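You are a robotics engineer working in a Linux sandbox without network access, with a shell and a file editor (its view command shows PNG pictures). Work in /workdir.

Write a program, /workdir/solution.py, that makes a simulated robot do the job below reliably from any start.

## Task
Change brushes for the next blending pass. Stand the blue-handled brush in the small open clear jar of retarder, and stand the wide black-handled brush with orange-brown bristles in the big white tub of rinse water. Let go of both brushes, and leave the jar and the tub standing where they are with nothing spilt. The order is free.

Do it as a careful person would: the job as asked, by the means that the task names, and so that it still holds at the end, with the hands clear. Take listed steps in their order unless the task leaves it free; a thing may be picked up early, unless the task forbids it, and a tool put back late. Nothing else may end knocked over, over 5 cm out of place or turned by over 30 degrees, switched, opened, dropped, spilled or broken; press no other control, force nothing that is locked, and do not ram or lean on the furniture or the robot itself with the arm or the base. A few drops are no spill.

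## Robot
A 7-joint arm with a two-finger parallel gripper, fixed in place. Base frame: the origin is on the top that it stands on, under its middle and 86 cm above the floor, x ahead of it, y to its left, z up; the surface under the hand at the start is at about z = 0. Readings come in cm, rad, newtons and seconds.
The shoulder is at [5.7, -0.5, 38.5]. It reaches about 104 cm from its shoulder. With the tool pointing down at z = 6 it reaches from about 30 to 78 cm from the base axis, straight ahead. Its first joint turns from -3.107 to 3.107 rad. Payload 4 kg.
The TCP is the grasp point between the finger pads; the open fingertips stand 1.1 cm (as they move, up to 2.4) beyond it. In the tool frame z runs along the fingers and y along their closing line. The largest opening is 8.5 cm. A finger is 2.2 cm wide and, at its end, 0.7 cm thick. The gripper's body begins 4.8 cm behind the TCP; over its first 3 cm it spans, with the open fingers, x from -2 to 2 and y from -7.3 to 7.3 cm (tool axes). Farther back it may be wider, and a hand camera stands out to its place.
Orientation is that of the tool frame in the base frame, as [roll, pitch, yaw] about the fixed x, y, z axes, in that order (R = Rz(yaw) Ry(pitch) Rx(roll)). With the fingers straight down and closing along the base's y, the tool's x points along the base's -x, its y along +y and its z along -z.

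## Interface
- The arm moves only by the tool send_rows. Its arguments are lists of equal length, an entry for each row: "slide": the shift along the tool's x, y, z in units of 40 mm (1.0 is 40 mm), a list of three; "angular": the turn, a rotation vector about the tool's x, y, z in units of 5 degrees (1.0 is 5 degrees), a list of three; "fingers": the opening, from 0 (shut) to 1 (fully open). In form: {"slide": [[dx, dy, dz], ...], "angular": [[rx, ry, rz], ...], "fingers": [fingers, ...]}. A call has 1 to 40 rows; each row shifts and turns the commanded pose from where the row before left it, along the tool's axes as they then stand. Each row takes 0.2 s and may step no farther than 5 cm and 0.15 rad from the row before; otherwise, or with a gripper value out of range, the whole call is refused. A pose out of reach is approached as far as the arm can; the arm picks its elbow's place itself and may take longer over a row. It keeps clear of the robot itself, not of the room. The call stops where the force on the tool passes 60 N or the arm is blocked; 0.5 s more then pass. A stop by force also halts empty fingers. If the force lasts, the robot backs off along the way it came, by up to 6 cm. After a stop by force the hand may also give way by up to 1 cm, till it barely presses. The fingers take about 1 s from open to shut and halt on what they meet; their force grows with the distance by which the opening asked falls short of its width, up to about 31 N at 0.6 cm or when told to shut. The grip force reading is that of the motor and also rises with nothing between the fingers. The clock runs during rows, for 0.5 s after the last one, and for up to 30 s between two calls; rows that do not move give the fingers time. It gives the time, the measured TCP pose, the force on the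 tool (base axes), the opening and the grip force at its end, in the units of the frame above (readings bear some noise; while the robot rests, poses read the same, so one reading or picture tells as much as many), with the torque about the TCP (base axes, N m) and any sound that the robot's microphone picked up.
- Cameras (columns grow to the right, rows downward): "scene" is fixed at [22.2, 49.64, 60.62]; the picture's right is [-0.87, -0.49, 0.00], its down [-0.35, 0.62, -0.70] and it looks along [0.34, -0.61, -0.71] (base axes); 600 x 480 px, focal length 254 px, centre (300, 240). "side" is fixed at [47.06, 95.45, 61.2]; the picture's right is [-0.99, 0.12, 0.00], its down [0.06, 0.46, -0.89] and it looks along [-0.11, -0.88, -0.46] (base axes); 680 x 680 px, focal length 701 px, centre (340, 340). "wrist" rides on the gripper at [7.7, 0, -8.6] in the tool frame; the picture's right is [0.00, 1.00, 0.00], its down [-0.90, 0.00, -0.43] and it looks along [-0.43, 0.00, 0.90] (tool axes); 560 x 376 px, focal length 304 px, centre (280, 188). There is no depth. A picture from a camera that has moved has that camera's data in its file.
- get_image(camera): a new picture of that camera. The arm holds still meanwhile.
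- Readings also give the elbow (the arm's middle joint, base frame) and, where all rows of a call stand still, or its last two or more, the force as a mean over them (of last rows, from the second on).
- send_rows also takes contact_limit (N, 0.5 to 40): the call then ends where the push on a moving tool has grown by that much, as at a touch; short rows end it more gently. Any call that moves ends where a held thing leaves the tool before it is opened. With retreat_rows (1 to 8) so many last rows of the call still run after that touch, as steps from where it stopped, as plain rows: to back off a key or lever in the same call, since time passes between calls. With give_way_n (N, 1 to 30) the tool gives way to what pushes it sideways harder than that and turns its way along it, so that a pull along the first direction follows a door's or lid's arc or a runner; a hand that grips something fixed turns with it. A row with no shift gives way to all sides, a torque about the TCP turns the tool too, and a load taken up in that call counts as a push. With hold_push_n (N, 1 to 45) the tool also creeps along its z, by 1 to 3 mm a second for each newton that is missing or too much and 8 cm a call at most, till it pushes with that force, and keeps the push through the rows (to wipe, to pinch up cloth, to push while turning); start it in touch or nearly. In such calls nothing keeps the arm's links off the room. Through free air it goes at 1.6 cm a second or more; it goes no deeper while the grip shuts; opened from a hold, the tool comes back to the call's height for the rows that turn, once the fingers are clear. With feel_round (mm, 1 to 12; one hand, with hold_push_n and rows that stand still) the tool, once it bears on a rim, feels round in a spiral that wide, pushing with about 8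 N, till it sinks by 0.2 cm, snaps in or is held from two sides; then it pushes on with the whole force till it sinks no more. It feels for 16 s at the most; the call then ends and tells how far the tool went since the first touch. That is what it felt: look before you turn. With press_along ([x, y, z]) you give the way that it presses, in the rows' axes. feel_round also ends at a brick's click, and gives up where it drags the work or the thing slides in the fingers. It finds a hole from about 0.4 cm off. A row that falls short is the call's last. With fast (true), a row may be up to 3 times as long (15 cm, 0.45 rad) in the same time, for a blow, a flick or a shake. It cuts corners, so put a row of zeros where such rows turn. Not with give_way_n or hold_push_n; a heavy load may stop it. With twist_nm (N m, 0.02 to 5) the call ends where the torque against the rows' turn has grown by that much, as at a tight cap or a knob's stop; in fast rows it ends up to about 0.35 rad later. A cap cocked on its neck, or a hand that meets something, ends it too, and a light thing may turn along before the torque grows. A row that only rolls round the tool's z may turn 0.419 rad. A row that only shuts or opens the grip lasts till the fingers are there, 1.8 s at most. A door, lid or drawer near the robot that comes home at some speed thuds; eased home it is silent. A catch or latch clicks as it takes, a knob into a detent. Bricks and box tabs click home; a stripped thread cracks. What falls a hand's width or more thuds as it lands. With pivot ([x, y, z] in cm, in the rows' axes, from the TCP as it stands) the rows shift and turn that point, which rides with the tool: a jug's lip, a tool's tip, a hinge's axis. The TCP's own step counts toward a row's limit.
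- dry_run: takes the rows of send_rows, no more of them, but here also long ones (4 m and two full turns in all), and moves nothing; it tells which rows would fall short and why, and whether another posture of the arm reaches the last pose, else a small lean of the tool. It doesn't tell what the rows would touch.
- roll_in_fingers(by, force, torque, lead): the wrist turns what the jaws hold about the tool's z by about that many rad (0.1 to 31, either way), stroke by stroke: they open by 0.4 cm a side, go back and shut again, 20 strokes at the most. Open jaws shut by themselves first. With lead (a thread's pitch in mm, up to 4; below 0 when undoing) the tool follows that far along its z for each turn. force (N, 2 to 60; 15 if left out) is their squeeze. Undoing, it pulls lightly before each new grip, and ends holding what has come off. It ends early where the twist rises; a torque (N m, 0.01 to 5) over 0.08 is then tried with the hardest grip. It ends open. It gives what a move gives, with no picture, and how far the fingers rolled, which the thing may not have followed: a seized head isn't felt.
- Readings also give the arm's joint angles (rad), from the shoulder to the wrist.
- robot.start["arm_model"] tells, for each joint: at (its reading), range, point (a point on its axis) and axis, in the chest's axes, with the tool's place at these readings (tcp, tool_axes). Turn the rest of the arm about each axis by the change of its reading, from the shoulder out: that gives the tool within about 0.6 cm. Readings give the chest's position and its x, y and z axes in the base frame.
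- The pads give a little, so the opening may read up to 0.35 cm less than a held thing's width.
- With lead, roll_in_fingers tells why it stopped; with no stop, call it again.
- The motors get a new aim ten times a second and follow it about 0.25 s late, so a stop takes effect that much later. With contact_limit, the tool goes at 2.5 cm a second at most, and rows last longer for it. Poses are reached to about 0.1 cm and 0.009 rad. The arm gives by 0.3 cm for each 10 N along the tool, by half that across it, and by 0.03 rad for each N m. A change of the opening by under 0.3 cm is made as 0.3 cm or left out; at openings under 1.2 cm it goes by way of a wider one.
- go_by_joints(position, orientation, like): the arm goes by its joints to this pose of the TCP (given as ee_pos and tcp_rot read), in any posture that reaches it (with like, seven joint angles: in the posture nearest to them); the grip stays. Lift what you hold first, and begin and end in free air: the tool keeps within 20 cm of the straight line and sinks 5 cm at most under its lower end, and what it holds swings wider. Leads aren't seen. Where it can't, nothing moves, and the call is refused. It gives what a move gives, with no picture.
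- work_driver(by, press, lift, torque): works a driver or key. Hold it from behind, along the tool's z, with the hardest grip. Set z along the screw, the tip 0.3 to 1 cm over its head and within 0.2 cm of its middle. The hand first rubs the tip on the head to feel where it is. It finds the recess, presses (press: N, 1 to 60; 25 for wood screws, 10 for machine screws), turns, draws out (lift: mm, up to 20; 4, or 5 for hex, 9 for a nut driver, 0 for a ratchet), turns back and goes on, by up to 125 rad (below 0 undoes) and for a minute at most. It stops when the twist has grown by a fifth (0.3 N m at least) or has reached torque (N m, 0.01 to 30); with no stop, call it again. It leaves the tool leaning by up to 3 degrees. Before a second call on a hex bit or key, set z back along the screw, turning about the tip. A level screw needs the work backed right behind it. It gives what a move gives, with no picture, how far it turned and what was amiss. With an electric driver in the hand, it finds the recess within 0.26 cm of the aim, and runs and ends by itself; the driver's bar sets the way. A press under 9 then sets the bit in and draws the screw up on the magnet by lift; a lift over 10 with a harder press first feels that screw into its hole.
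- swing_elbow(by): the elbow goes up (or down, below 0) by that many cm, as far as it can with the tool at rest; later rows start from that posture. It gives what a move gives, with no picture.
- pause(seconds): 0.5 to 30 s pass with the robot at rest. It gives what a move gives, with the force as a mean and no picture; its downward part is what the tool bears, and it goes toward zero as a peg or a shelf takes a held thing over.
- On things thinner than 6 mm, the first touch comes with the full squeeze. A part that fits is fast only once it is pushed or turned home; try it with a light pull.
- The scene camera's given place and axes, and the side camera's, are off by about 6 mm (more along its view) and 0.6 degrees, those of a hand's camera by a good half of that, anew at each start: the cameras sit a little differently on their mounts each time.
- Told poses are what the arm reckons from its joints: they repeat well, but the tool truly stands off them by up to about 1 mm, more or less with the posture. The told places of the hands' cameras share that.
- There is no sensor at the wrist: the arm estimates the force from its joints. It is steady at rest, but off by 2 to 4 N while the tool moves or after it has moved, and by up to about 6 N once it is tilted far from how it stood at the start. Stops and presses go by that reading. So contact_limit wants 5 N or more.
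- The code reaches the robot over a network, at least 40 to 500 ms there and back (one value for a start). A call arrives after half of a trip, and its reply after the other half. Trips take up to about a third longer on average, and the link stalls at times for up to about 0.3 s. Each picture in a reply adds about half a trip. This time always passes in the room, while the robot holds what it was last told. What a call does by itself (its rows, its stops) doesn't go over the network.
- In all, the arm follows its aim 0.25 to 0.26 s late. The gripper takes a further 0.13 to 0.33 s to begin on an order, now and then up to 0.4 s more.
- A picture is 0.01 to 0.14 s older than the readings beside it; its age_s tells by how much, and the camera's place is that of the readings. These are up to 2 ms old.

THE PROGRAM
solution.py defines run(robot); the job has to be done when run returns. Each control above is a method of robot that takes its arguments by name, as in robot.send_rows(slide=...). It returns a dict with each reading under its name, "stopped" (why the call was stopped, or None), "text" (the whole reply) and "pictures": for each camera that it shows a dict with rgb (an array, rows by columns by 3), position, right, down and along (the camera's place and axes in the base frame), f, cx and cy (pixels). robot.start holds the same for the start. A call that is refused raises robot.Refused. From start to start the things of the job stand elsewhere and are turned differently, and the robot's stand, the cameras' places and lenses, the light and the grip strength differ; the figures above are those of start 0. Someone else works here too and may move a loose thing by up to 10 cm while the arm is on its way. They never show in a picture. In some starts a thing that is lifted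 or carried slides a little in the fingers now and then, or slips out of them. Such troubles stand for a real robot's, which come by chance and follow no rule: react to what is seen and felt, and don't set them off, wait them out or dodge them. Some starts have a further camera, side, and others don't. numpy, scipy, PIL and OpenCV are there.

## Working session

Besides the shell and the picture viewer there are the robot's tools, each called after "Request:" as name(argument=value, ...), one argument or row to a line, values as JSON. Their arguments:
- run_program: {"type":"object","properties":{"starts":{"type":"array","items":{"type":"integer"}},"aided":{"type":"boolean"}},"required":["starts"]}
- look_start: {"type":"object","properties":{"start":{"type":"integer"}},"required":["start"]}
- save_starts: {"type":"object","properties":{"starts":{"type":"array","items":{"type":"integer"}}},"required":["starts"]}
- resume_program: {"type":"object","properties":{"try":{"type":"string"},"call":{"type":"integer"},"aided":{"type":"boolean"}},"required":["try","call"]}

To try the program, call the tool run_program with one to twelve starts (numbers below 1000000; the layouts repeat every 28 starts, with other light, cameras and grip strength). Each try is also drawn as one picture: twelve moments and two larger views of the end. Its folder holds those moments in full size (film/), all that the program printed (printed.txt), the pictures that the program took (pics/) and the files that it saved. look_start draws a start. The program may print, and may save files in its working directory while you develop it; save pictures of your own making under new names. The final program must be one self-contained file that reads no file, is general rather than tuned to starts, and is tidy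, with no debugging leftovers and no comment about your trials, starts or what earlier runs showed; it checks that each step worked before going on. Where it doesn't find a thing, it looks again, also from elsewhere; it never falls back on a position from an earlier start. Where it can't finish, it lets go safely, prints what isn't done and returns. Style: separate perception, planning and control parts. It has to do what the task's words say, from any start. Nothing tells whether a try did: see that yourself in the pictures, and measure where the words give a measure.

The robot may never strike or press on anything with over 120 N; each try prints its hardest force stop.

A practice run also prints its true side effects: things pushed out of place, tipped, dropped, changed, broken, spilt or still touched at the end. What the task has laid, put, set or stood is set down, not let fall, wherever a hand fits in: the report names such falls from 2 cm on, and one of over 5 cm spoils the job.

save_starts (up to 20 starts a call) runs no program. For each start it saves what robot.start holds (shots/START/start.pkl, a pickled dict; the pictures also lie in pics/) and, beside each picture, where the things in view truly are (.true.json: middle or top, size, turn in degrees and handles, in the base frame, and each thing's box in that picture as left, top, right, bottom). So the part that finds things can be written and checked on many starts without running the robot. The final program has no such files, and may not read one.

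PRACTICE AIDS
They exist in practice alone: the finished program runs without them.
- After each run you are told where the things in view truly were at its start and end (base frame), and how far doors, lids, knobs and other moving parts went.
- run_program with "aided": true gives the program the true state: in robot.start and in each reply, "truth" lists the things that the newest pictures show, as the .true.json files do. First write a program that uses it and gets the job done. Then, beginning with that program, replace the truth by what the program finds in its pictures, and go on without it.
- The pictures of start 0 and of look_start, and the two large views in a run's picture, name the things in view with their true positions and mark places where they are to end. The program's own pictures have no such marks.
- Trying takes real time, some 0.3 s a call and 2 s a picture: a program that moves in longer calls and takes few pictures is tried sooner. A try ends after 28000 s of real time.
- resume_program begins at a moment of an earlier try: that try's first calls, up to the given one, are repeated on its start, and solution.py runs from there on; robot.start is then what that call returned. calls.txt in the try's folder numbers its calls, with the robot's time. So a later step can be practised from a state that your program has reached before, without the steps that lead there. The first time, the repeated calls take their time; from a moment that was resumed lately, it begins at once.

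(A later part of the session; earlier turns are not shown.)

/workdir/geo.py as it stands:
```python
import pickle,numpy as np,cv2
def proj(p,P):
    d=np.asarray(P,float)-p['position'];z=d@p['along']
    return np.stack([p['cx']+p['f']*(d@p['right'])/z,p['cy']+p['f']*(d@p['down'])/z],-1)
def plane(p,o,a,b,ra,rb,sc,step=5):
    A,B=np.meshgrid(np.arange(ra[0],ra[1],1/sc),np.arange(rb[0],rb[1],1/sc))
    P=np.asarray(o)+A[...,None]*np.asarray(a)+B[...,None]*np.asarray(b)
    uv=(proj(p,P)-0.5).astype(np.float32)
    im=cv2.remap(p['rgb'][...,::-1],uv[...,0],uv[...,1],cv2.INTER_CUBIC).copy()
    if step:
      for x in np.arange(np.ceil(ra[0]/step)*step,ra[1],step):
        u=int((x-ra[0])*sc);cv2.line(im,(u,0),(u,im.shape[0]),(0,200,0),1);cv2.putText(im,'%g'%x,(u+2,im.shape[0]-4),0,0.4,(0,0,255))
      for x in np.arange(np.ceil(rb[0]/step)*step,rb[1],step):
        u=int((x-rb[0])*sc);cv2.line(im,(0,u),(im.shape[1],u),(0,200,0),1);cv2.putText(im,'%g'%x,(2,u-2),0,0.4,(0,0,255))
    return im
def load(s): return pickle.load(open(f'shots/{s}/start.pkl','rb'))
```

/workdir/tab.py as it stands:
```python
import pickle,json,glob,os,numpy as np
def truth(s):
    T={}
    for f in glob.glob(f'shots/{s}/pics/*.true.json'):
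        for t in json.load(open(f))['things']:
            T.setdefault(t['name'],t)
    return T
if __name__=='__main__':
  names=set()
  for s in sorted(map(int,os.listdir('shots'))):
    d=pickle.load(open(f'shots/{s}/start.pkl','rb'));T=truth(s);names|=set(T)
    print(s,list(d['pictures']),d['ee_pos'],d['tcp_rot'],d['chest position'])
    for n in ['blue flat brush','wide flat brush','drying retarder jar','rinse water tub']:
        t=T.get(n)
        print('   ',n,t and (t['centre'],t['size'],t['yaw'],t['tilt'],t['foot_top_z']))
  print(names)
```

View /workdir/v/a.png

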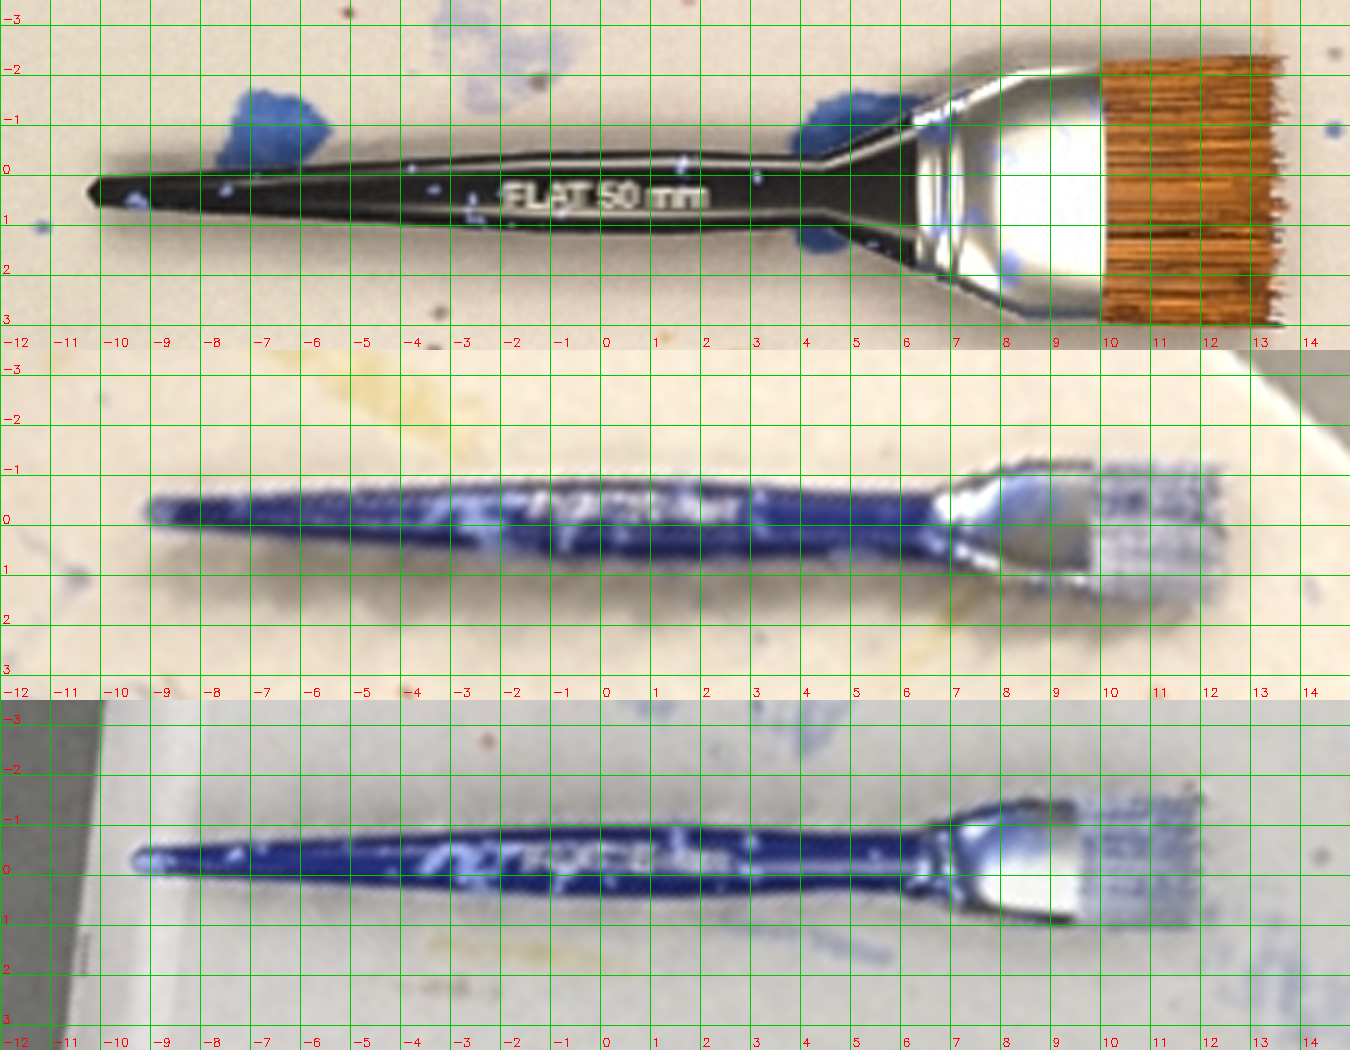

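View /workdir/v/b.png

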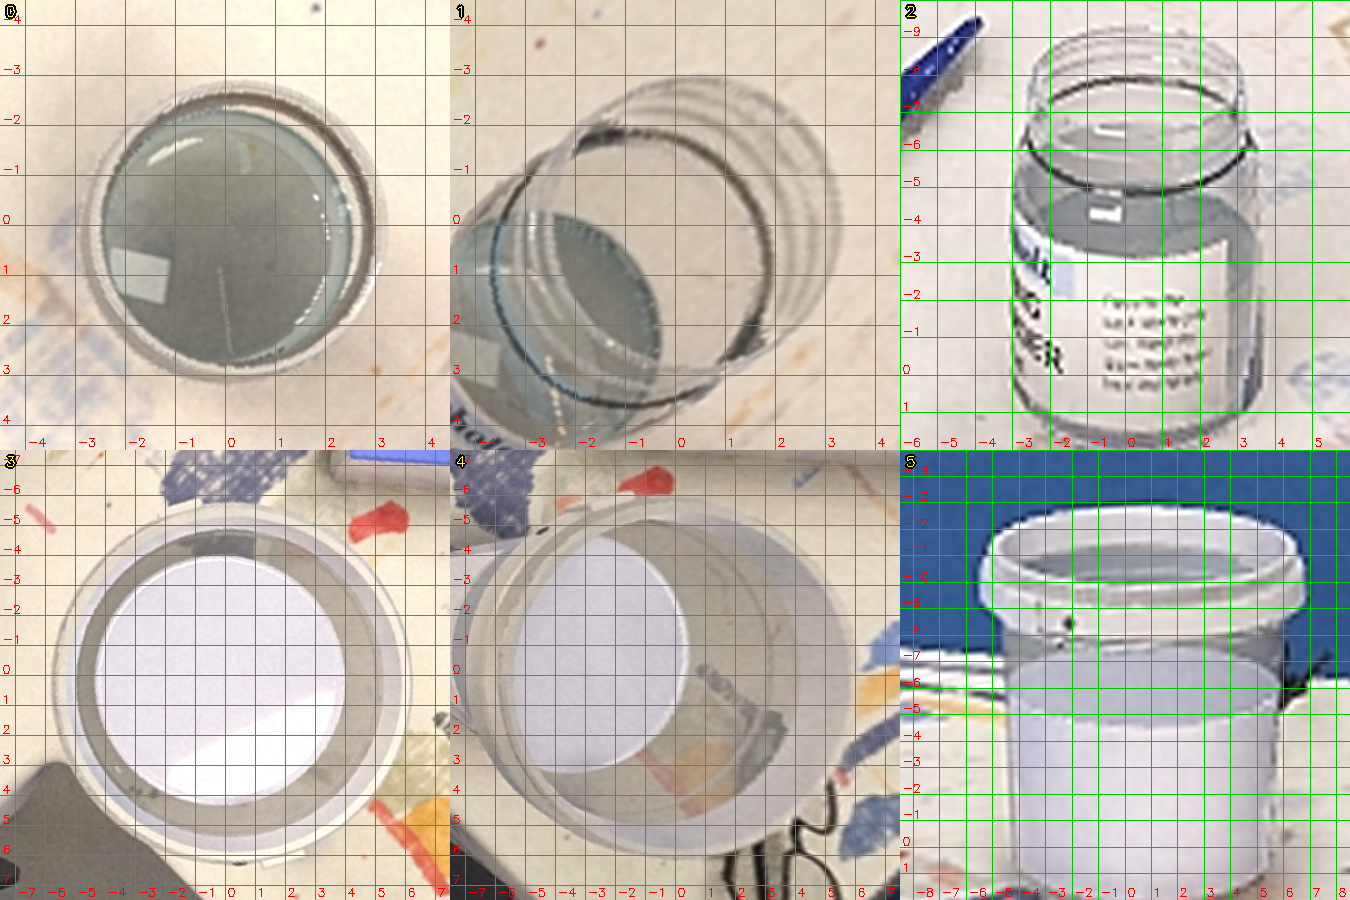

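```bash
mkdir -p /workdir/src && cd /workdir/src && cat > a_head.py <<'E'
"""Stand the wide brush in the rinse tub and the blue brush in the retarder jar.

A brush is pinched by its handle with the hand leaning over the tail, so that the hand can
later hold it upright, bristles down, and the wrist camera keeps the head in view.  A brush
that lies badly for this grasp is first laid down again on a free spot.

Lengths are in cm and angles in rad.  Poses are 4 x 4 matrices in the base frame.
"""
from dataclasses import dataclass
from itertools import product

import cv2
import numpy as np
from scipy.sparse.csgraph import dijkstra
from scipy.spatial.transform import Rotation

# ======================================================================================
# Geometry
# ======================================================================================

UP = np.array([0.0, 0.0, 1.0])


def turn(axis, angle):
    """Poses turned by `angle` (any shape) about the axis "x", "y" or "z"."""
    i, j = {"x": (1, 2), "y": (2, 0), "z": (0, 1)}[axis]
    pose = np.tile(np.eye(4), np.shape(angle) + (1, 1))
    pose[..., i, i] = pose[..., j, j] = np.cos(angle)
    pose[..., j, i] = np.sin(angle)
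    pose[..., i, j] = -np.sin(angle)
    return pose


def shift(x=0.0, y=0.0, z=0.0):
    """Poses shifted by x, y and z (any shapes that broadcast)."""
    offset = np.stack(np.broadcast_arrays(x, y, z), axis=-1)
    pose = np.tile(np.eye(4), offset.shape[:-1] + (1, 1))
    pose[..., :3, 3] = offset
    return pose


def invert(pose):
    return np.linalg.inv(pose)


def apply(pose, points):
    """Points (n, 3) carried by poses (..., 4, 4); gives (..., n, 3)."""
    return points @ np.swapaxes(pose[..., :3, :3], -1, -2) + pose[..., None, :3, 3]


def gap(first, second):
    """Distance and angle between two poses."""
    step = invert(first) @ second
    return np.linalg.norm(step[:3, 3]), Rotation.from_matrix(step[:3, :3]).magnitude()


def between(first, second, count):
    """`count` even steps on the straight way from one pose to another, the last included."""
    share = np.arange(1, count + 1)[:, None] / count
    rotvec = Rotation.from_matrix(first[:3, :3].T @ second[:3, :3]).as_rotvec()
    poses = shift(*(first[:3, 3] + share * (second[:3, 3] - first[:3, 3])).T)
    poses[:, :3, :3] = first[:3, :3] @ Rotation.from_rotvec(share * rotvec).as_matrix()
    return poses


def combinations(*values):
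    """Every combination of the given values, as one flat array for each argument."""
    return [grid.ravel() for grid in np.meshgrid(*values, indexing="ij")]


def heading(vector):
    return np.arctan2(vector[..., 1], vector[..., 0])


# ======================================================================================
# The things of the job
# ======================================================================================

@dataclass(frozen=True)
class Brush:
    """A flat brush.  Its frame has x toward the bristles and z square to the flat side."""
    name: str
    outline: tuple          # (x, half width) from the tail to the tip
    ferrule: float          # x where the metal begins
    bristles: float         # x where the bristles begin
    grip: float             # x where the fingers pinch
    handle_colour: str
    bristle_colour: str

    @property
    def tail(self):
        return self.outline[0][0]

    @property
    def tip(self):
        return self.outline[-1][0]

    def half_width(self, x):
        return np.interp(x, *np.transpose(self.outline))


@dataclass(frozen=True)
class Vessel:
    """An open, round vessel that stands on the table."""
    name: str
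    height: float
    radius: float           # at its widest
    mouth: float            # inner radius at the rim
    floor: float            # height of the inner bottom
    floor_radius: float


HALF_THICKNESS = 0.6        # of both handles
WIDE_BRUSH = Brush(
    "wide brush", ((-9.8, 0.3), (-4.0, 0.65), (0.5, 0.8), (4.3, 0.65), (6.2, 1.45),
                   (8.3, 2.4), (9.8, 2.5), (13.2, 2.6)), 6.2, 9.8, -0.7, "black", "orange")
BLUE_BRUSH = Brush(
    "blue brush", ((-9.4, 0.25), (-3.5, 0.58), (0.5, 0.7), (4.5, 0.55), (6.3, 0.62),
                   (8.2, 1.2), (9.4, 1.25), (11.9, 1.3)), 6.3, 9.4, 0.3, "navy", "lilac")
TUB = Vessel("rinse tub", 11.9, 6.2, 5.3, 0.3, 4.4)
JAR = Vessel("retarder jar", 8.2, 3.4, 2.6, 0.7, 2.9)
STEPS = ((WIDE_BRUSH, TUB), (BLUE_BRUSH, JAR))

# The wrist camera in the tool frame, with x to the picture's right, y down and z ahead.
CAMERA = shift(7.7, 0.0, -8.6) @ turn("y", -0.4455) @ turn("z", np.pi / 2)
FULL_OPENING = 8.5
WORK_OPENING = 4.0
FINGER_REACH = 2.35         # of the nearly shut fingertips beyond the TCP
FINGER_HALF_WIDTH = 1.1


class Setback(Exception):
    """A step did not work out; the job looks again and goes on from what it finds."""


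E
cat > c_plan.py <<'E'
# ======================================================================================
# Planning
# ======================================================================================

LOW_CLUTTER = 3.6           # paint tubes, rags and canvases are no higher than this
TALL_CLUTTER = 11.0         # bottles are no higher than this
TRAVEL_HEIGHT = 14.5        # of fingertips and bristles where a free move begins or ends
SWIVELS = np.radians(np.arange(-80, 81, 10))

# Balls (x, y, z, radius) that cover the hand in the tool frame.
FINGER_BALLS = np.array([(0, side * y, z, radius) for side in (-1, 1)
                         for y, z, radius in ((2.2, 1.3, 1.1), (2.5, -0.8, 1.3), (3.4, -3.2, 2.1))])
HAND_BALLS = np.array([
    (0, -4.3, -6.0, 2.2), (0, 4.3, -6.0, 2.2), (0, -4.3, -8.3, 2.2), (0, 4.3, -8.3, 2.2),
    (0, 0, -7.0, 2.6), (0, 0, -12.0, 4.2), (0, 0, -17.0, 4.2), (0, 0, -22.0, 4.2),
    (0, 0, -27.0, 5.0), (0, 0, -31.0, 5.5), (-3.8, 0, -9.4, 2.4), (8.2, 0, -9.6, 2.3),
    (5.8, -3.0, -15.0, 2.3), (5.8, 3.0, -15.0, 2.3)])

# The robot's own stand: a box (low corner, high corner) and posts (x, y, radius, top).
PLATE = np.array([(-9.5, -14.5, 6.0), (12.5, 22.0, 10.3)])
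STAND_POSTS = ((0.0, 0.0, 11.5, 7.0), (6.0, 0.0, 6.0, 44.0), (-6.0, 16.0, 4.5, 120.0))


class Arm:
    """Kinematics of the arm: a ball shoulder, an elbow and a ball wrist."""

    def __init__(self, start):
        model = start["arm_model"]
        point = np.array(model["point"]) + start["chest position"]
        tcp = np.array(model["tcp"]) + start["chest position"]
        self.shoulder = np.array([*point[0, :2], point[1, 2]])
        self.upper = np.linalg.norm(point[3] - point[1])
        self.fore = np.linalg.norm(point[5] - point[3])
        self.hand = np.linalg.norm(tcp - point[5])
        self.low, self.high = np.transpose(model["range"])

    def forward(self, q):
        """Elbow point, wrist point and tool pose for joint angles (..., 7)."""
        q = np.moveaxis(q, -1, 0)
        elbow = shift(*self.shoulder) @ turn("z", q[0]) @ turn("y", q[1]) @ shift(z=self.upper)
        wrist = elbow @ turn("z", -q[2]) @ turn("y", q[3]) @ shift(z=self.fore)
        tool = wrist @ turn("z", -q[4]) @ turn("y", q[5]) @ turn("z", np.pi - q[6])
        return elbow[..., :3, 3], wrist[..., :3, 3], tool @ shift(z=self.hand)

    def inverse(self, tool):
        """Joint angles (..., postures, 7) for tool poses (..., 4, 4); NaN out of reach."""
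        tool = tool[..., None, :, :]
        reach = tool[..., :3, 3] - self.hand * tool[..., :3, 2] - self.shoulder
        span = np.linalg.norm(reach, axis=-1, keepdims=True)
        along = reach / span
        upward = UP - along[..., 2:] * along
        upward /= np.linalg.norm(upward, axis=-1, keepdims=True) + 1e-9
        outward = (np.cos(SWIVELS)[:, None] * upward
                   + np.sin(SWIVELS)[:, None] * np.cross(along, upward))
        cosine = (self.upper ** 2 + span ** 2 - self.fore ** 2) / (2 * self.upper * span)
        cosine = np.where(cosine < 1, cosine, np.nan)
        upper = cosine * along + np.sqrt(1 - cosine ** 2) * outward
        fore = (reach - self.upper * upper) / self.fore
        postures = []
        for side in (1, -1):
            q1, q2 = heading(side * upper), side * np.arccos(np.clip(upper[..., 2], -1, 1))
            frame = turn("z", q1) @ turn("y", q2)
            local = np.einsum("...ji,...j->...i", frame[..., :3, :3], fore)
            q3, q4 = -heading(local), np.arccos(np.clip(local[..., 2], -1, 1))
            frame = frame @ turn("z", -q3) @ turn("y", q4)
            rest = np.swapaxes(frame[..., :3, :3], -1, -2) @ tool[..., :3, :3]
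            for flip in (1, -1):
                q5 = -heading(flip * rest[..., :, 2])
                q6 = flip * np.arccos(np.clip(rest[..., 2, 2], -1, 1))
                q7 = heading(flip * rest[..., 2, :])
                postures.append(np.stack([q1, q2, q3, q4, q5, q6, q7], axis=-1))
        return np.concatenate(postures, axis=-2)

    def margin(self, q):
        """How far the joints are from the nearest end of their ranges."""
        return np.minimum(q - self.low, self.high - q).min(axis=-1)

    def strain(self, q):
        """A cost that grows near the joints' ends and near a stretched wrist."""
        ends = np.exp(-np.minimum(q - self.low, self.high - q) / 0.2).sum(axis=-1)
        return 4 * ends + 3 * np.exp(-np.abs(q[..., 5]) / 0.2) + 0.3 * np.abs(q[..., 2])


def brush_balls(brush):
    """Balls that cover a brush, in its own frame."""
    x = np.linspace(brush.tail, brush.tip - HALF_THICKNESS, 12)
    y = np.maximum(brush.half_width(x) - HALF_THICKNESS, 0)
    return np.array([(a, side * b, 0, HALF_THICKNESS) for a, b in zip(x, y) for side in (-1, 1)])


@dataclass
class Load:
    """A brush in the fingers, with its pose in the tool frame."""
    brush: Brush
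    pose: np.ndarray

    def balls(self):
        balls = brush_balls(self.brush)
        return np.column_stack([apply(self.pose, balls[:, :3]), balls[:, 3]])


class Planner:
    """Chooses grasps, ways to stand a brush, viewpoints and routes among known obstacles."""

    def __init__(self, arm, places, filled):
        self.arm = arm
        self.places = places        # thing -> pose, shared with the job
        self.filled = filled        # vessels with a brush standing in them
        self.random = np.random.default_rng(0)

    # ---- clearances ----

    def clearance(self, centres, radii, skip=None):
        """Least distance of balls (..., n) from the stand and from the vessels but `skip`."""
        posts = list(STAND_POSTS)
        for brush, vessel in STEPS:
            if vessel in self.places and vessel is not skip:
                x, y = self.places[vessel][:2, 3]
                posts.append((x, y, vessel.radius, vessel.height))
                if vessel in self.filled:
                    posts.append((x, y, vessel.radius + 7, brush.tip - brush.tail + 1))
        outside = np.maximum(PLATE[0] - centres, centres - PLATE[1])
        distance = np.linalg.norm(np.maximum(outside, 0), axis=-1)
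        for x, y, radius, top in posts:
            aside = np.hypot(centres[..., 0] - x, centres[..., 1] - y) - radius
            above = centres[..., 2] - top
            distance = np.minimum(distance, np.hypot(np.maximum(aside, 0), np.maximum(above, 0)))
        return (distance - radii).min(axis=-1)

    def room(self, tool, balls, floor, skip=None):
        """Clearance of balls that ride on tool poses, with clutter up to the height `floor`."""
        centres = apply(tool, balls[:, :3])
        return np.minimum(self.clearance(centres, balls[:, 3], skip),
                          (centres[..., 2] - balls[:, 3]).min(axis=-1) - floor)

    def arm_room(self, q):
        """Clearance of the upper arm and the forearm."""
        elbow, wrist, _ = self.arm.forward(q)
        links = [self.arm.shoulder + share * (elbow - self.arm.shoulder) for share in (0.5, 0.75)]
        links += [elbow + share * (wrist - elbow) for share in (0.0, 0.25, 0.5, 0.75)]
        centres = np.stack(links, axis=-2)
        return np.minimum(self.clearance(centres, 6.0), centres[..., 2].min(axis=-1) - 18)

    def travel_room(self, tool, load):
        balls = [FINGER_BALLS, HAND_BALLS] + ([load.balls()] if load else [])
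        return self.room(tool, np.vstack(balls), TALL_CLUTTER)

    # ---- postures ----

    def postures(self, strokes, costs):
        """The ways to run through strokes (n, poses, 4, 4) without a change of posture.

        Gives each way's stroke number, its cost, and its joint angles (ways, poses, 7).
        """
        usable = np.flatnonzero(np.isfinite(costs))
        q = np.swapaxes(self.arm.inverse(strokes[usable]), 1, 2)
        jump = np.abs(np.diff(q, axis=2)).max(axis=(2, 3), initial=0)
        stroke, posture = np.nonzero((self.arm.margin(q).min(axis=2) > 0.08) & (jump < 1.2))
        q, jump, stroke = q[stroke, posture], jump[stroke, posture], usable[stroke]
        cost = costs[stroke] + self.arm.strain(q).max(axis=1) + 2 * jump ** 2
        clear = self.arm_room(q[:, [0, -1]]).min(axis=1) > 1.5
        return stroke[clear], cost[clear], q[clear]

    def best_way(self, strokes, costs, joints):
        """The cheapest stroke and the posture to begin it in, counting the way from `joints`."""
        stroke, cost, q = self.postures(strokes, costs)
        if not len(stroke):
            return None
        best = np.argmin(cost + 0.6 * np.linalg.norm(q[:, 0] - joints, axis=-1))
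        return strokes[stroke[best]], q[best, 0]

    # ---- grasps ----

    @staticmethod
    def grasp_in_brush(station, tilt, side):
        """Tool poses in a lying brush's frame, the fingers' lowest corner just over the table.

        A positive `tilt` leans the hand over the tail; `side` 1 has the camera toward the
        bristles and -1 toward the tail.
        """
        corner = -np.sign(tilt) * side * FINGER_HALF_WIDTH
        return (shift(station, 0, 0.2 - HALF_THICKNESS) @ turn("y", -tilt) @ turn("x", np.pi)
                @ turn("z", np.where(side > 0, 0, np.pi)) @ shift(-corner, 0, -FINGER_REACH))

    @staticmethod
    def pick_strokes(grasps):
        """For each grasp: the poses to look from, to check from, to grasp and to lift to."""
        near = shift(z=1.5) @ grasps @ shift(z=-3)
        look = shift(z=TRAVEL_HEIGHT - 9 * np.abs(grasps[..., 2, 2])) @ grasps @ shift(z=-9)
        return np.stack([look, near, grasps, shift(z=TRAVEL_HEIGHT) @ grasps], axis=-3)

    def pick_costs(self, strokes):
        """A cost for the closeness of obstacles on pick strokes; infinite where they hit."""
        poses = np.concatenate([strokes, (strokes[:, :-1] + strokes[:, 1:]) / 2], axis=1)
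        room = self.room(poses, np.vstack([FINGER_BALLS, HAND_BALLS]), -np.inf).min(axis=1)
        return np.where(room > 0.8, 6 * np.exp(-room / 1.5), np.inf)

    def standing_grasps(self, brush, places):
        """Pick strokes and costs of the grasps from which a brush can be stood upright."""
        tilt, slide = combinations(np.radians([45, 40, 35]), [0.0, -1.0, 1.0])
        grasps = self.grasp_in_brush(brush.grip + slide, tilt, np.ones_like(tilt))
        strokes = self.pick_strokes((places[:, None] @ grasps).reshape(-1, 4, 4))
        liking = np.tile(10 * (tilt[0] - tilt) + 1.2 * np.abs(slide), len(places))
        return strokes, liking + self.pick_costs(strokes)

    def plan_pick(self, brush, vessel, joints):
        """Pick stroke and posture of a grasp that serves to stand the brush, or None."""
        place = self.places[brush]
        strokes, costs = self.standing_grasps(brush, place[None])
        stroke, cost, q = self.postures(strokes, costs)
        for number in np.unique(stroke):
            load = Load(brush, invert(strokes[number, 2]) @ place)
            _, onward, goals = self.postures(*self.stand_strokes(load, vessel))
            way = np.linalg.norm(q[stroke == number, None, -1] - goals[:, 0], axis=-1)
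            cost[stroke == number] += (onward + 1.2 * way).min(axis=1, initial=np.inf)
        cost += 0.2 * np.linalg.norm(q[:, 0] - joints, axis=-1)
        if not np.isfinite(cost).any():
            return None
        return strokes[stroke[cost.argmin()]], q[cost.argmin(), 0]

    def plan_shift(self, brush, table, joints):
        """Pick stroke, posture and new place for a brush that has to be laid down anew."""
        place = self.places[brush]
        tilt, side, station = combinations(np.radians(np.arange(-45, 46, 7.5)), [1, -1],
                                           [1.5, 3.0, -1.0, -3.5])
        grasps = self.grasp_in_brush(station, tilt, side)
        strokes = self.pick_strokes(place @ grasps)
        costs = 1.5 * np.abs(tilt) + 0.5 * np.abs(station - 1.5) + self.pick_costs(strokes)
        costs[self.room(strokes[:, 2], HAND_BALLS, LOW_CLUTTER) < 0] = np.inf
        stroke, cost, q = self.postures(strokes, costs)
        spots, spot_costs = self.good_spots(brush, table)
        if not len(stroke) or not len(spots):
            return None
        cost += 0.2 * np.linalg.norm(q[:, 0] - joints, axis=-1)
        plans = []
        for number in list(dict.fromkeys(stroke[np.argsort(cost)]))[:8]:
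            lays = self.pick_strokes(spots @ grasps[number])
            spot, onward, goals = self.postures(lays, spot_costs + self.pick_costs(lays))
            if len(spot):
                mine = np.flatnonzero(stroke == number)
                way = np.linalg.norm(q[mine, None, -1] - goals[:, -1], axis=-1)
                total = cost[mine, None] + onward + way
                i, j = np.unravel_index(total.argmin(), total.shape)
                plans.append((total[i, j], strokes[number], q[mine[i], 0], spots[spot[j]]))
        return min(plans, key=lambda plan: plan[0])[1:] if plans else None

    def good_spots(self, brush, table):
        """Free places on the table where the brush would lie well for a standing grasp."""
        old = self.places[brush][:2, 3]
        steps = np.arange(-40, 41, 2.5)
        x, y, yaw = combinations(old[0] + steps, old[1] + steps, np.radians(np.arange(0, 360, 15)))
        spots = shift(x, y, HALF_THICKNESS) @ turn("z", yaw)
        costs = 0.08 * np.hypot(x - old[0], y - old[1]) + table.crowding(brush, spots)
        grasps = spots @ self.grasp_in_brush(brush.grip, np.radians(45), 1)
        wrists = grasps[:, :3, 3] - self.arm.hand * grasps[:, :3, 2]
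        span = np.linalg.norm(wrists - self.arm.shoulder, axis=-1)
        costs[(span < 31) | (span > 67)] = np.inf
        order = np.argsort(costs)[:400]
        spots, strokes, costs = spots[order], self.pick_strokes(grasps[order]), costs[order]
        costs[self.room(spots, brush_balls(brush), -np.inf) < 4] = np.inf
        spot, cost, _ = self.postures(strokes, costs + 2 * self.pick_costs(strokes))
        costs[:] = np.inf
        np.minimum.at(costs, spot, cost)
        order = np.argsort(costs)[:min(80, np.isfinite(costs).sum())]
        return spots[order], costs[order]

    def plan_lay(self, load, spot, joints):
        """Stroke (over the spot, on it, away) and posture to lay a held brush down."""
        yaw = np.radians([0, -12, 12, -25, 25])
        strokes = self.pick_strokes(spot @ turn("z", yaw) @ invert(load.pose))[:, ::-1]
        costs = 8 * np.abs(yaw) + self.pick_costs(strokes)
        costs[self.room(strokes[:, 1], HAND_BALLS, 1.0) < 0] = np.inf
        return self.best_way(strokes, costs, joints)

    # ---- standing a brush ----

    def stand_strokes(self, load, vessel):
        """Strokes and costs for standing a held brush in a vessel.

        A stroke's poses: to look from, high over the mouth, just over it, with the head
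        through it, with the bristles on the bottom, and away.  A positive lean takes the
        handle toward the rim on the far side from the hand.
        """
        brush, centre = load.brush, self.places[vessel]
        outward = heading(centre[:3, 3] - self.arm.shoulder)
        swing, lean, side = combinations(np.radians(np.arange(-100, 101, 10)),
                                         np.radians([18, 12, 6, 0, -6, -12, -18]), [-1, 1])
        frame = centre @ turn("z", outward + swing)
        depth = vessel.height - vessel.floor
        play = np.sqrt((vessel.floor_radius - 0.9) ** 2 - brush.half_width(brush.tip) ** 2)
        foot = np.clip(-0.5 * depth * np.tan(lean), -play, play)

        def holding(ahead, aside, height, slant):
            return (frame @ shift(ahead, aside, height) @ turn("y", np.pi / 2 + slant)
                    @ shift(-brush.tip) @ invert(load.pose))

        entry = np.minimum(lean, 0.4 * lean)
        back = -np.tan(entry) * 2
        down = holding(foot, 0, vessel.floor, lean)
        away = shift(z=3) @ down @ shift(z=-9)
        strokes = np.stack([
            holding(-11 - vessel.radius / 2, side * (vessel.radius + 3), TRAVEL_HEIGHT + 1, entry),
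            holding(-back, 0, TRAVEL_HEIGHT + 1, entry),
            holding(-back, 0, vessel.height + 1.5, entry),
            holding(foot / 2, 0, vessel.floor + depth / 2, (entry + lean) / 2), down, away], axis=1)
        room = np.minimum(self.room(strokes, HAND_BALLS, LOW_CLUTTER + 2).min(axis=1),
                          self.travel_room(strokes[:, 0], load))
        rim_gap = vessel.mouth - HALF_THICKNESS - np.abs(foot + depth * np.tan(lean))
        low = np.maximum(-self.room(down, HAND_BALLS, TALL_CLUTTER + 0.5, vessel), 0)
        costs = 0.5 * rim_gap + 1.5 * (lean <= 0) + 1.0 * low + 6 * np.exp(-room / 1.5)
        return strokes, np.where((room > 0.8) & (rim_gap > 0.7), costs, np.inf)

    def plan_stand(self, load, vessel, joints):
        return self.best_way(*self.stand_strokes(load, vessel), joints)

    # ---- viewpoints ----

    def survey_views(self, bearings):
        """Tool poses that look straight down on a ring round the robot."""
        ring = shift(*self.arm.shoulder[:2]) @ turn("z", np.asarray(bearings))
        return ring @ shift(52, 0, 56) @ turn("x", np.pi) @ invert(CAMERA)

    def plan_view(self, point, distance, load, joints, bearing=None):
        """A posture that shows `point` above the fingers, from `bearing` if that is given."""
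        around, slant, roll = combinations(np.radians(np.arange(0, 360, 30)),
                                           np.radians([10, 25, 40, 52]),
                                           np.radians(np.arange(0, 360, 45)))
        aside = 0.4 if load else 0.0
        tools = (shift(*point) @ turn("z", around) @ turn("y", slant) @ shift(z=distance)
                 @ turn("x", np.pi) @ turn("z", roll) @ turn("y", aside) @ turn("x", -0.2)
                 @ invert(CAMERA))
        costs = 3 * slant
        if bearing is not None:
            costs = 4 * np.abs(slant - 0.5) - 4 * np.cos(around - bearing)
        costs[self.travel_room(tools, load) < 2] = np.inf
        way = self.best_way(tools[:, None], costs, joints)
        return way and way[1]

    # ---- routes ----

    def route(self, start, goal, load):
        """Postures that lead from `start` to `goal` by straight moves of the joints.

        A held brush stays low and near the straight line as far as that can be done.
        """
        for slack in (6, 10, 18, 45) if load else (25, 60):
            nodes = np.vstack([start, goal])
            fits = self.route_test(nodes, load, slack)
            if self.link_is_free(start, goal, fits):
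                return [goal]
            vias = self.via_postures(nodes, slack)
            nodes = np.vstack([nodes, vias[fits(vias)][:250]])
            lengths = np.linalg.norm(nodes[:, None] - nodes, axis=-1)
            lengths = lengths + 0.1 * lengths ** 2 + 0.6
            free = set()
            for _ in range(300):
                _, before = dijkstra(lengths, indices=1, return_predecessors=True)
                if before[0] < 0:
                    break
                path = [0]
                while path[-1] != 1:
                    path.append(before[path[-1]])
                for a, b in zip(path, path[1:]):
                    if (a, b) not in free and not self.link_is_free(nodes[a], nodes[b], fits):
                        lengths[a, b] = lengths[b, a] = 0
                        break
                    free.add((a, b))
                else:
                    return list(nodes[path[1:]])
        raise Setback("no free route was found")

    def route_test(self, ends, load, slack):
        """A test for postures: clear of everything and within `slack` of the straight line."""
        tools = self.arm.forward(ends)[2]
        first, last = tools[:, :3, 3]
        need = min(2.0, self.travel_room(tools, load).min() - 0.3, self.arm_room(ends).min() - 0.3)

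        def fits(q):
            tool = self.arm.forward(q)[2]
            way, offset = last - first, tool[:, :3, 3] - first
            share = np.clip(offset @ way / (way @ way + 1e-9), 0, 1)
            stray = np.linalg.norm((offset - share[:, None] * way) * (1, 1, 0.6), axis=-1)
            room = np.minimum(self.travel_room(tool, load), self.arm_room(q))
            return (stray < slack) & (room > need) & (tool[:, 2, 2] < 0.1)
        return fits

    def link_is_free(self, first, last, fits):
        q = np.linspace(first, last, 3 + int(np.abs(last - first).max() / 0.04))
        points = self.arm.forward(q)[2][:, :3, 3]
        sag = points[[0, -1], 2].min() - points[:, 2].min()
        bow = np.linalg.norm(points - np.linspace(points[0], points[-1], len(q)), axis=-1).max()
        return sag < 3.5 and bow < 16 and fits(q).all()

    def via_postures(self, ends, slack, count=700):
        """Random postures between two others, with the tool near the straight line."""
        share = self.random.uniform(-0.1, 1.1, (count, 1)).clip(0, 1)
        spread = self.random.uniform(0, 1, (count, 1))
        q = ends[0] + share * (ends[1] - ends[0]) + self.random.normal(0, 0.5, (count, 7)) * spread
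        first, last = self.arm.forward(ends)[2][:, :3, 3]
        offset = self.random.normal(0, min(slack, 25) / 2, (count, 3))
        offset[:, 2] = np.abs(offset[:, 2]) + 3
        tools = self.arm.forward(q)[2]
        tools[:, :3, 3] = first + share * (last - first) + offset
        options = self.arm.inverse(tools)
        distance = np.linalg.norm(options - q[:, None], axis=-1)
        distance[~(self.arm.margin(options) > 0.1)] = np.inf
        return options[np.arange(count), distance.argmin(axis=1)][np.isfinite(distance.min(axis=1))]


E
cd .. && cat > plantest.py <<'E'
import time,sys,numpy as np
exec(open('src/a_head.py').read()+open('src/c_plan.py').read())
from tab import truth
from geo import load
np.set_printoptions(precision=2,suppress=True,linewidth=200)
N={WIDE_BRUSH:'wide flat brush',BLUE_BRUSH:'blue flat brush',TUB:'rinse water tub',JAR:'drying retarder jar'}
class Tb:
    def crowding(s,b,sp): return np.zeros(len(sp))
for s in range(28):
    d=load(s);T=truth(s);arm=Arm(d);q0=np.array(d['joint angles'])
    if s==0: print(arm.forward(q0)[2],d['ee_pos']); qq=arm.inverse(arm.forward(q0)[2]);print(np.nanmax(abs(arm.forward(qq)[2]-arm.forward(q0)[2])), CAMERA)
    pl={k:(shift(*T[n]['centre'])@turn('z',np.radians(T[n]['yaw'])) if isinstance(k,Brush) else shift(*T[n]['centre'][:2])) for k,n in N.items()}
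    P=Planner(arm,pl,set())
    for b,v in STEPS:
        t=time.time();r=P.plan_pick(b,v,q0);msg=''
        if r is None:
            r=P.plan_shift(b,Tb(),q0)
            if r is None: print(s,b.name,'NO SHIFT');continue
            g=invert(pl[b])@r[0][2];msg='shift tilt %.0f to %s %.0f;'%(np.degrees(np.arcsin(g[0,2])),r[2][:2,3],np.degrees(heading(r[2][:3,0])))
            pl[b]=r[2];r=P.plan_pick(b,v,q0)
            if r is None: print(s,b.name,msg,'NO PICK');continue
        st,q=r;g=invert(pl[b])@st[2];L=Load(b,invert(g))
        r0=P.route(q0,q,None)
        qq=arm.inverse(st[3]);ql=qq[np.nanargmin(np.linalg.norm(qq-q,axis=-1))]
        ss,q2=P.plan_stand(L,v,ql);bp=ss[4]@L.pose
        r1=P.route(ql,q2,L)
        print(s,b.name[:4],msg,'tilt %.0f'%np.degrees(np.arcsin(g[0,2])),'pitch %.0f'%np.degrees(np.arcsin(-ss[4][2,2])),'dq %.1f'%np.linalg.norm(q2-ql),len(r0),len(r1),'t %.1f'%(time.time()-t))
        P.filled.add(v);q0=q2
E
python3 plantest.py
```

```text
[[-1.    0.    0.   55.35]
 [ 0.    1.    0.   -1.19]
 [-0.    0.   -1.   33.99]
 [ 0.    0.    0.    1.  ]] [54.33, -1.06, 34.55]
4.922408436414116e-08 [[ 0.   -0.9  -0.43  7.7 ]
 [ 1.    0.    0.    0.  ]
 [ 0.   -0.43  0.9  -8.6 ]
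 [ 0.    0.    0.    1.  ]]
0 wide shift tilt -22 to [46.  13.4] 90; tilt 45 pitch 63 dq 1.7 1 2 t 1.3
0 blue shift tilt -30 to [29.1 28.8] 135; tilt 45 pitch 63 dq 1.7 2 3 t 1.3
1 wide brush shift tilt -22 to [44.6 11.6] 90; NO PICK
1 blue brush shift tilt 0 to [54.7 41. ] 120; NO PICK
2 wide shift tilt -30 to [32.2 16. ] 135; tilt 45 pitch 39 dq 1.7 1 2 t 1.1
2 blue brush shift tilt -0 to [59.3 35.9] -45; NO PICK
3 wide shift tilt -30 to [26.3 20.8] 135; tilt 45 pitch 63 dq 1.6 1 2 t 1.0
3 blue shift tilt -22 to [32.6 35.7] -15; tilt 45 pitch 63 dq 1.6 3 2 t 1.2
4 wide shift tilt -30 to [38.4  2.3] 105; tilt 45 pitch 63 dq 1.5 2 2 t 1.1
4 blue brush shift tilt -30 to [35.  16.3] 120; NO PICK
5 wide  tilt 45 pitch 39 dq 2.4 3 2 t 0.8
5 blue brush shift tilt -0 to [52.1 38.7] 120; NO PICK
6 wide  tilt 45 pitch 39 dq 2.6 2 2 t 1.0
6 blue brush shift tilt 7 to [32.8 45.4] 150; NO PICK
7 wide shift tilt -38 to [28.5 13.1] 135; tilt 45 pitch 63 dq 1.5 2 2 t 1.1
7 blue brush shift tilt -0 to [53.  39.9] -45; NO PICK
8 wide shift tilt -22 to [42.  15.9] 105; tilt 45 pitch 57 dq 1.7 1 2 t 1.1
8 blue brush shift tilt 0 to [49.4 47.1] 120; NO PICK
9 wide shift tilt -30 to [25.  28.8] -45; tilt 45 pitch 39 dq 2.6 2 2 t 1.0
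9 blue brush shift tilt -0 to [48.9 45.6] 0; NO PICK
10 wide  tilt 45 pitch 39 dq 2.5 1 3 t 1.1
10 blue brush shift tilt -0 to [47.3 42. ] 135; NO PICK
11 wide shift tilt -30 to [34.1 18.6] -60; tilt 45 pitch 63 dq 2.3 3 2 t 1.1
11 blue brush NO SHIFT
12 wide  tilt 45 pitch 63 dq 2.2 3 2 t 0.8
12 blue brush shift tilt 0 to [45.9 29. ] -30; NO PICK
13 wide shift tilt -30 to [30.5 26.9] 135; tilt 45 pitch 63 dq 1.4 2 2 t 1.2
13 blue brush shift tilt -0 to [40.8 46.3] 0; NO PICK
14 wide shift tilt -30 to [41.  17.3] 105; tilt 45 pitch 63 dq 1.6 2 2 t 1.3
14 blue  tilt 45 pitch 63 dq 2.5 2 2 t 0.8
15 wide shift tilt -22 to [42.2 20.8] 105; tilt 45 pitch 63 dq 1.6 2 2 t 1.2
15 blue shift tilt -15 to [37.1 30.6] -30; tilt 45 pitch 63 dq 1.5 3 2 t 1.1
16 wide shift tilt -30 to [26.3 18. ] 135; tilt 45 pitch 63 dq 1.6 1 2 t 0.8
16 blue brush shift tilt 0 to [47.9 37.8] 90; NO PICK
17 wide  tilt 45 pitch 63 dq 2.2 1 2 t 0.7
17 blue brush shift tilt 0 to [39.6 36.1] 120; NO PICK
18 wide shift tilt -22 to [41.9 15.4] 105; tilt 45 pitch 39 dq 1.9 1 3 t 1.3
18 blue  tilt 45 pitch 63 dq 1.3 3 2 t 0.9
19 wide brush shift tilt 30 to [37.5 -7.4] -120; NO PICK
19 blue brush shift tilt -15 to [54.3 -0.8] -60; NO PICK
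20 wide shift tilt -30 to [29.5 19.2] 135; tilt 45 pitch 63 dq 1.5 1 2 t 0.9
20 blue  tilt 45 pitch 63 dq 1.8 2 2 t 0.7
21 wide shift tilt -30 to [32.8 14.1] 135; tilt 45 pitch 57 dq 1.5 1 2 t 0.9
21 blue brush shift tilt 0 to [48.3 43.9] 120; NO PICK
22 wide  tilt 45 pitch 39 dq 2.6 1 2 t 0.7
22 blue brush shift tilt -22 to [29.8 33.5] 135; NO PICK
23 wide  tilt 35 pitch 53 dq 1.5 1 2 t 0.7
23 blue brush shift tilt -0 to [47.9 49.2] 90; NO PICK
24 wide  tilt 45 pitch 39 dq 2.4 2 2 t 0.8
24 blue  tilt 40 pitch 58 dq 1.2 3 2 t 0.7
25 wide  tilt 35 pitch 53 dq 1.7 1 2 t 0.8
25 blue shift tilt -7 to [48.2 56.1] -15; tilt 45 pitch 63 dq 1.4 2 2 t 1.0
26 wide shift tilt -22 to [39.  17.9] -45; tilt 45 pitch 57 dq 2.5 2 2 t 1.2
26 blue shift tilt -0 to [59.3 41.4] 105; tilt 45 pitch 63 dq 1.4 2 2 t 1.2
27 wide  tilt 45 pitch 63 dq 2.2 1 2 t 0.8
27 blue shift tilt -30 to [ 22.1 -22.5] -150; tilt 45 pitch 39 dq 1.9 2 2 t 2.2
```

```bash
cd /workdir && python3 - <<'E'
s=open('src/c_plan.py').read()
s=s.replace('''            return (frame @ shift(ahead, aside, height) @ turn("y", np.pi / 2 + slant)
                    @ shift(-brush.tip) @ invert(load.pose))''','''            return (frame @ shift(ahead, aside, height) @ turn("z", np.pi)
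                    @ turn("y", np.pi / 2 - slant) @ shift(-brush.tip) @ invert(load.pose))''')
open('src/c_plan.py','w').write(s)
E
python3 plantest.py | tail -n +10
```

```text
0 blue shift tilt -30 to [29.1 28.8] 135; tilt 45 pitch 63 dq 1.8 2 3 t 1.7
1 wide shift tilt -22 to [44.6 11.6] 90; tilt 45 pitch 63 dq 1.6 2 3 t 1.7
1 blue shift tilt 0 to [54.7 41. ] 120; tilt 45 pitch 57 dq 1.7 2 2 t 1.5
2 wide shift tilt -30 to [32.2 16. ] 135; tilt 45 pitch 63 dq 1.6 1 3 t 1.5
2 blue shift tilt -0 to [59.3 35.9] -45; tilt 45 pitch 63 dq 1.4 1 2 t 1.6
3 wide shift tilt -30 to [26.3 20.8] 135; tilt 45 pitch 63 dq 1.4 1 3 t 1.5
3 blue shift tilt -15 to [32.6 35.7] -15; tilt 45 pitch 63 dq 2.3 3 2 t 1.5
4 wide shift tilt -30 to [38.4  2.3] 105; tilt 45 pitch 63 dq 1.5 2 2 t 1.5
4 blue shift tilt -30 to [35.  16.3] 120; tilt 45 pitch 57 dq 2.2 2 2 t 1.4
5 wide  tilt 45 pitch 63 dq 2.0 3 2 t 1.1
5 blue  tilt 40 pitch 46 dq 1.5 2 2 t 0.8
6 wide  tilt 45 pitch 63 dq 2.0 3 2 t 1.1
6 blue shift tilt 0 to [32.8 45.4] 150; tilt 45 pitch 63 dq 1.5 2 2 t 1.5
7 wide shift tilt -38 to [28.5 13.1] 135; tilt 45 pitch 63 dq 1.4 2 3 t 1.6
7 blue  tilt 35 pitch 41 dq 1.8 1 2 t 0.2
8 wide shift tilt -22 to [42.  15.9] 105; tilt 45 pitch 63 dq 1.5 2 3 t 1.7
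8 blue shift tilt 0 to [49.4 47.1] 120; tilt 45 pitch 57 dq 1.5 2 2 t 1.5
9 wide shift tilt -30 to [25.  28.8] -45; tilt 45 pitch 63 dq 2.3 2 2 t 1.2
9 blue  tilt 45 pitch 63 dq 2.0 1 2 t 1.1
10 wide  tilt 45 pitch 63 dq 1.9 3 2 t 1.2
10 blue shift tilt -0 to [47.3 42. ] 135; tilt 45 pitch 51 dq 1.4 2 2 t 1.6
11 wide shift tilt -30 to [34.1 18.6] -60; tilt 45 pitch 63 dq 2.1 2 2 t 1.4
11 blue brush NO SHIFT
12 wide  tilt 45 pitch 63 dq 2.0 3 2 t 1.0
12 blue  tilt 35 pitch 53 dq 1.7 1 2 t 0.2
13 wide shift tilt -30 to [30.5 26.9] 135; tilt 45 pitch 63 dq 1.3 2 3 t 1.4
13 blue  tilt 45 pitch 39 dq 1.8 2 2 t 0.7
14 wide shift tilt -30 to [41.  17.3] 105; tilt 45 pitch 63 dq 1.4 2 3 t 1.6
14 blue  tilt 45 pitch 63 dq 2.3 2 2 t 0.9
15 wide shift tilt -22 to [42.2 20.8] 105; tilt 45 pitch 63 dq 1.3 2 3 t 1.5
15 blue shift tilt -15 to [37.1 30.6] -30; tilt 45 pitch 63 dq 2.2 3 2 t 1.2
16 wide shift tilt -30 to [26.3 18. ] 135; tilt 45 pitch 63 dq 1.5 1 2 t 1.2
16 blue  tilt 45 pitch 57 dq 1.8 2 2 t 0.9
17 wide  tilt 45 pitch 63 dq 1.9 3 2 t 1.0
17 blue  tilt 45 pitch 51 dq 1.5 3 2 t 0.8
18 wide shift tilt -22 to [41.9 15.4] 105; tilt 45 pitch 63 dq 1.5 2 2 t 1.4
18 blue  tilt 45 pitch 63 dq 2.4 3 2 t 0.8
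19 wide  tilt 45 pitch 63 dq 2.7 1 2 t 1.0
19 blue  tilt 45 pitch 63 dq 1.7 2 2 t 0.9
20 wide shift tilt -30 to [29.5 19.2] 135; tilt 45 pitch 63 dq 1.4 1 2 t 1.2
20 blue  tilt 45 pitch 63 dq 1.8 2 2 t 0.9
21 wide shift tilt -30 to [32.8 14.1] 135; tilt 45 pitch 63 dq 1.4 1 3 t 1.5
21 blue  tilt 45 pitch 63 dq 1.7 2 2 t 1.1
22 wide  tilt 45 pitch 63 dq 2.6 1 2 t 1.0
22 blue shift tilt -22 to [29.8 33.5] 135; tilt 45 pitch 63 dq 1.9 2 3 t 1.6
23 wide  tilt 45 pitch 63 dq 1.4 1 2 t 1.2
23 blue  tilt 45 pitch 51 dq 2.7 2 2 t 1.0
24 wide  tilt 45 pitch 63 dq 2.1 2 2 t 1.1
24 blue  tilt 40 pitch 58 dq 1.7 2 2 t 0.9
25 wide  tilt 45 pitch 63 dq 1.7 3 2 t 1.2
25 blue shift tilt -7 to [48.2 56.1] -15; tilt 45 pitch 63 dq 1.8 3 2 t 1.4
26 wide shift tilt -22 to [39.  17.9] -45; tilt 45 pitch 63 dq 2.2 2 2 t 1.4
26 blue shift tilt -0 to [59.3 41.4] 105; tilt 45 pitch 63 dq 1.9 2 2 t 1.3
27 wide  tilt 45 pitch 63 dq 2.2 3 2 t 1.3
27 blue shift tilt -38 to [ 22.1 -22.5] -150; tilt 45 pitch 63 dq 1.9 2 2 t 0.7
```

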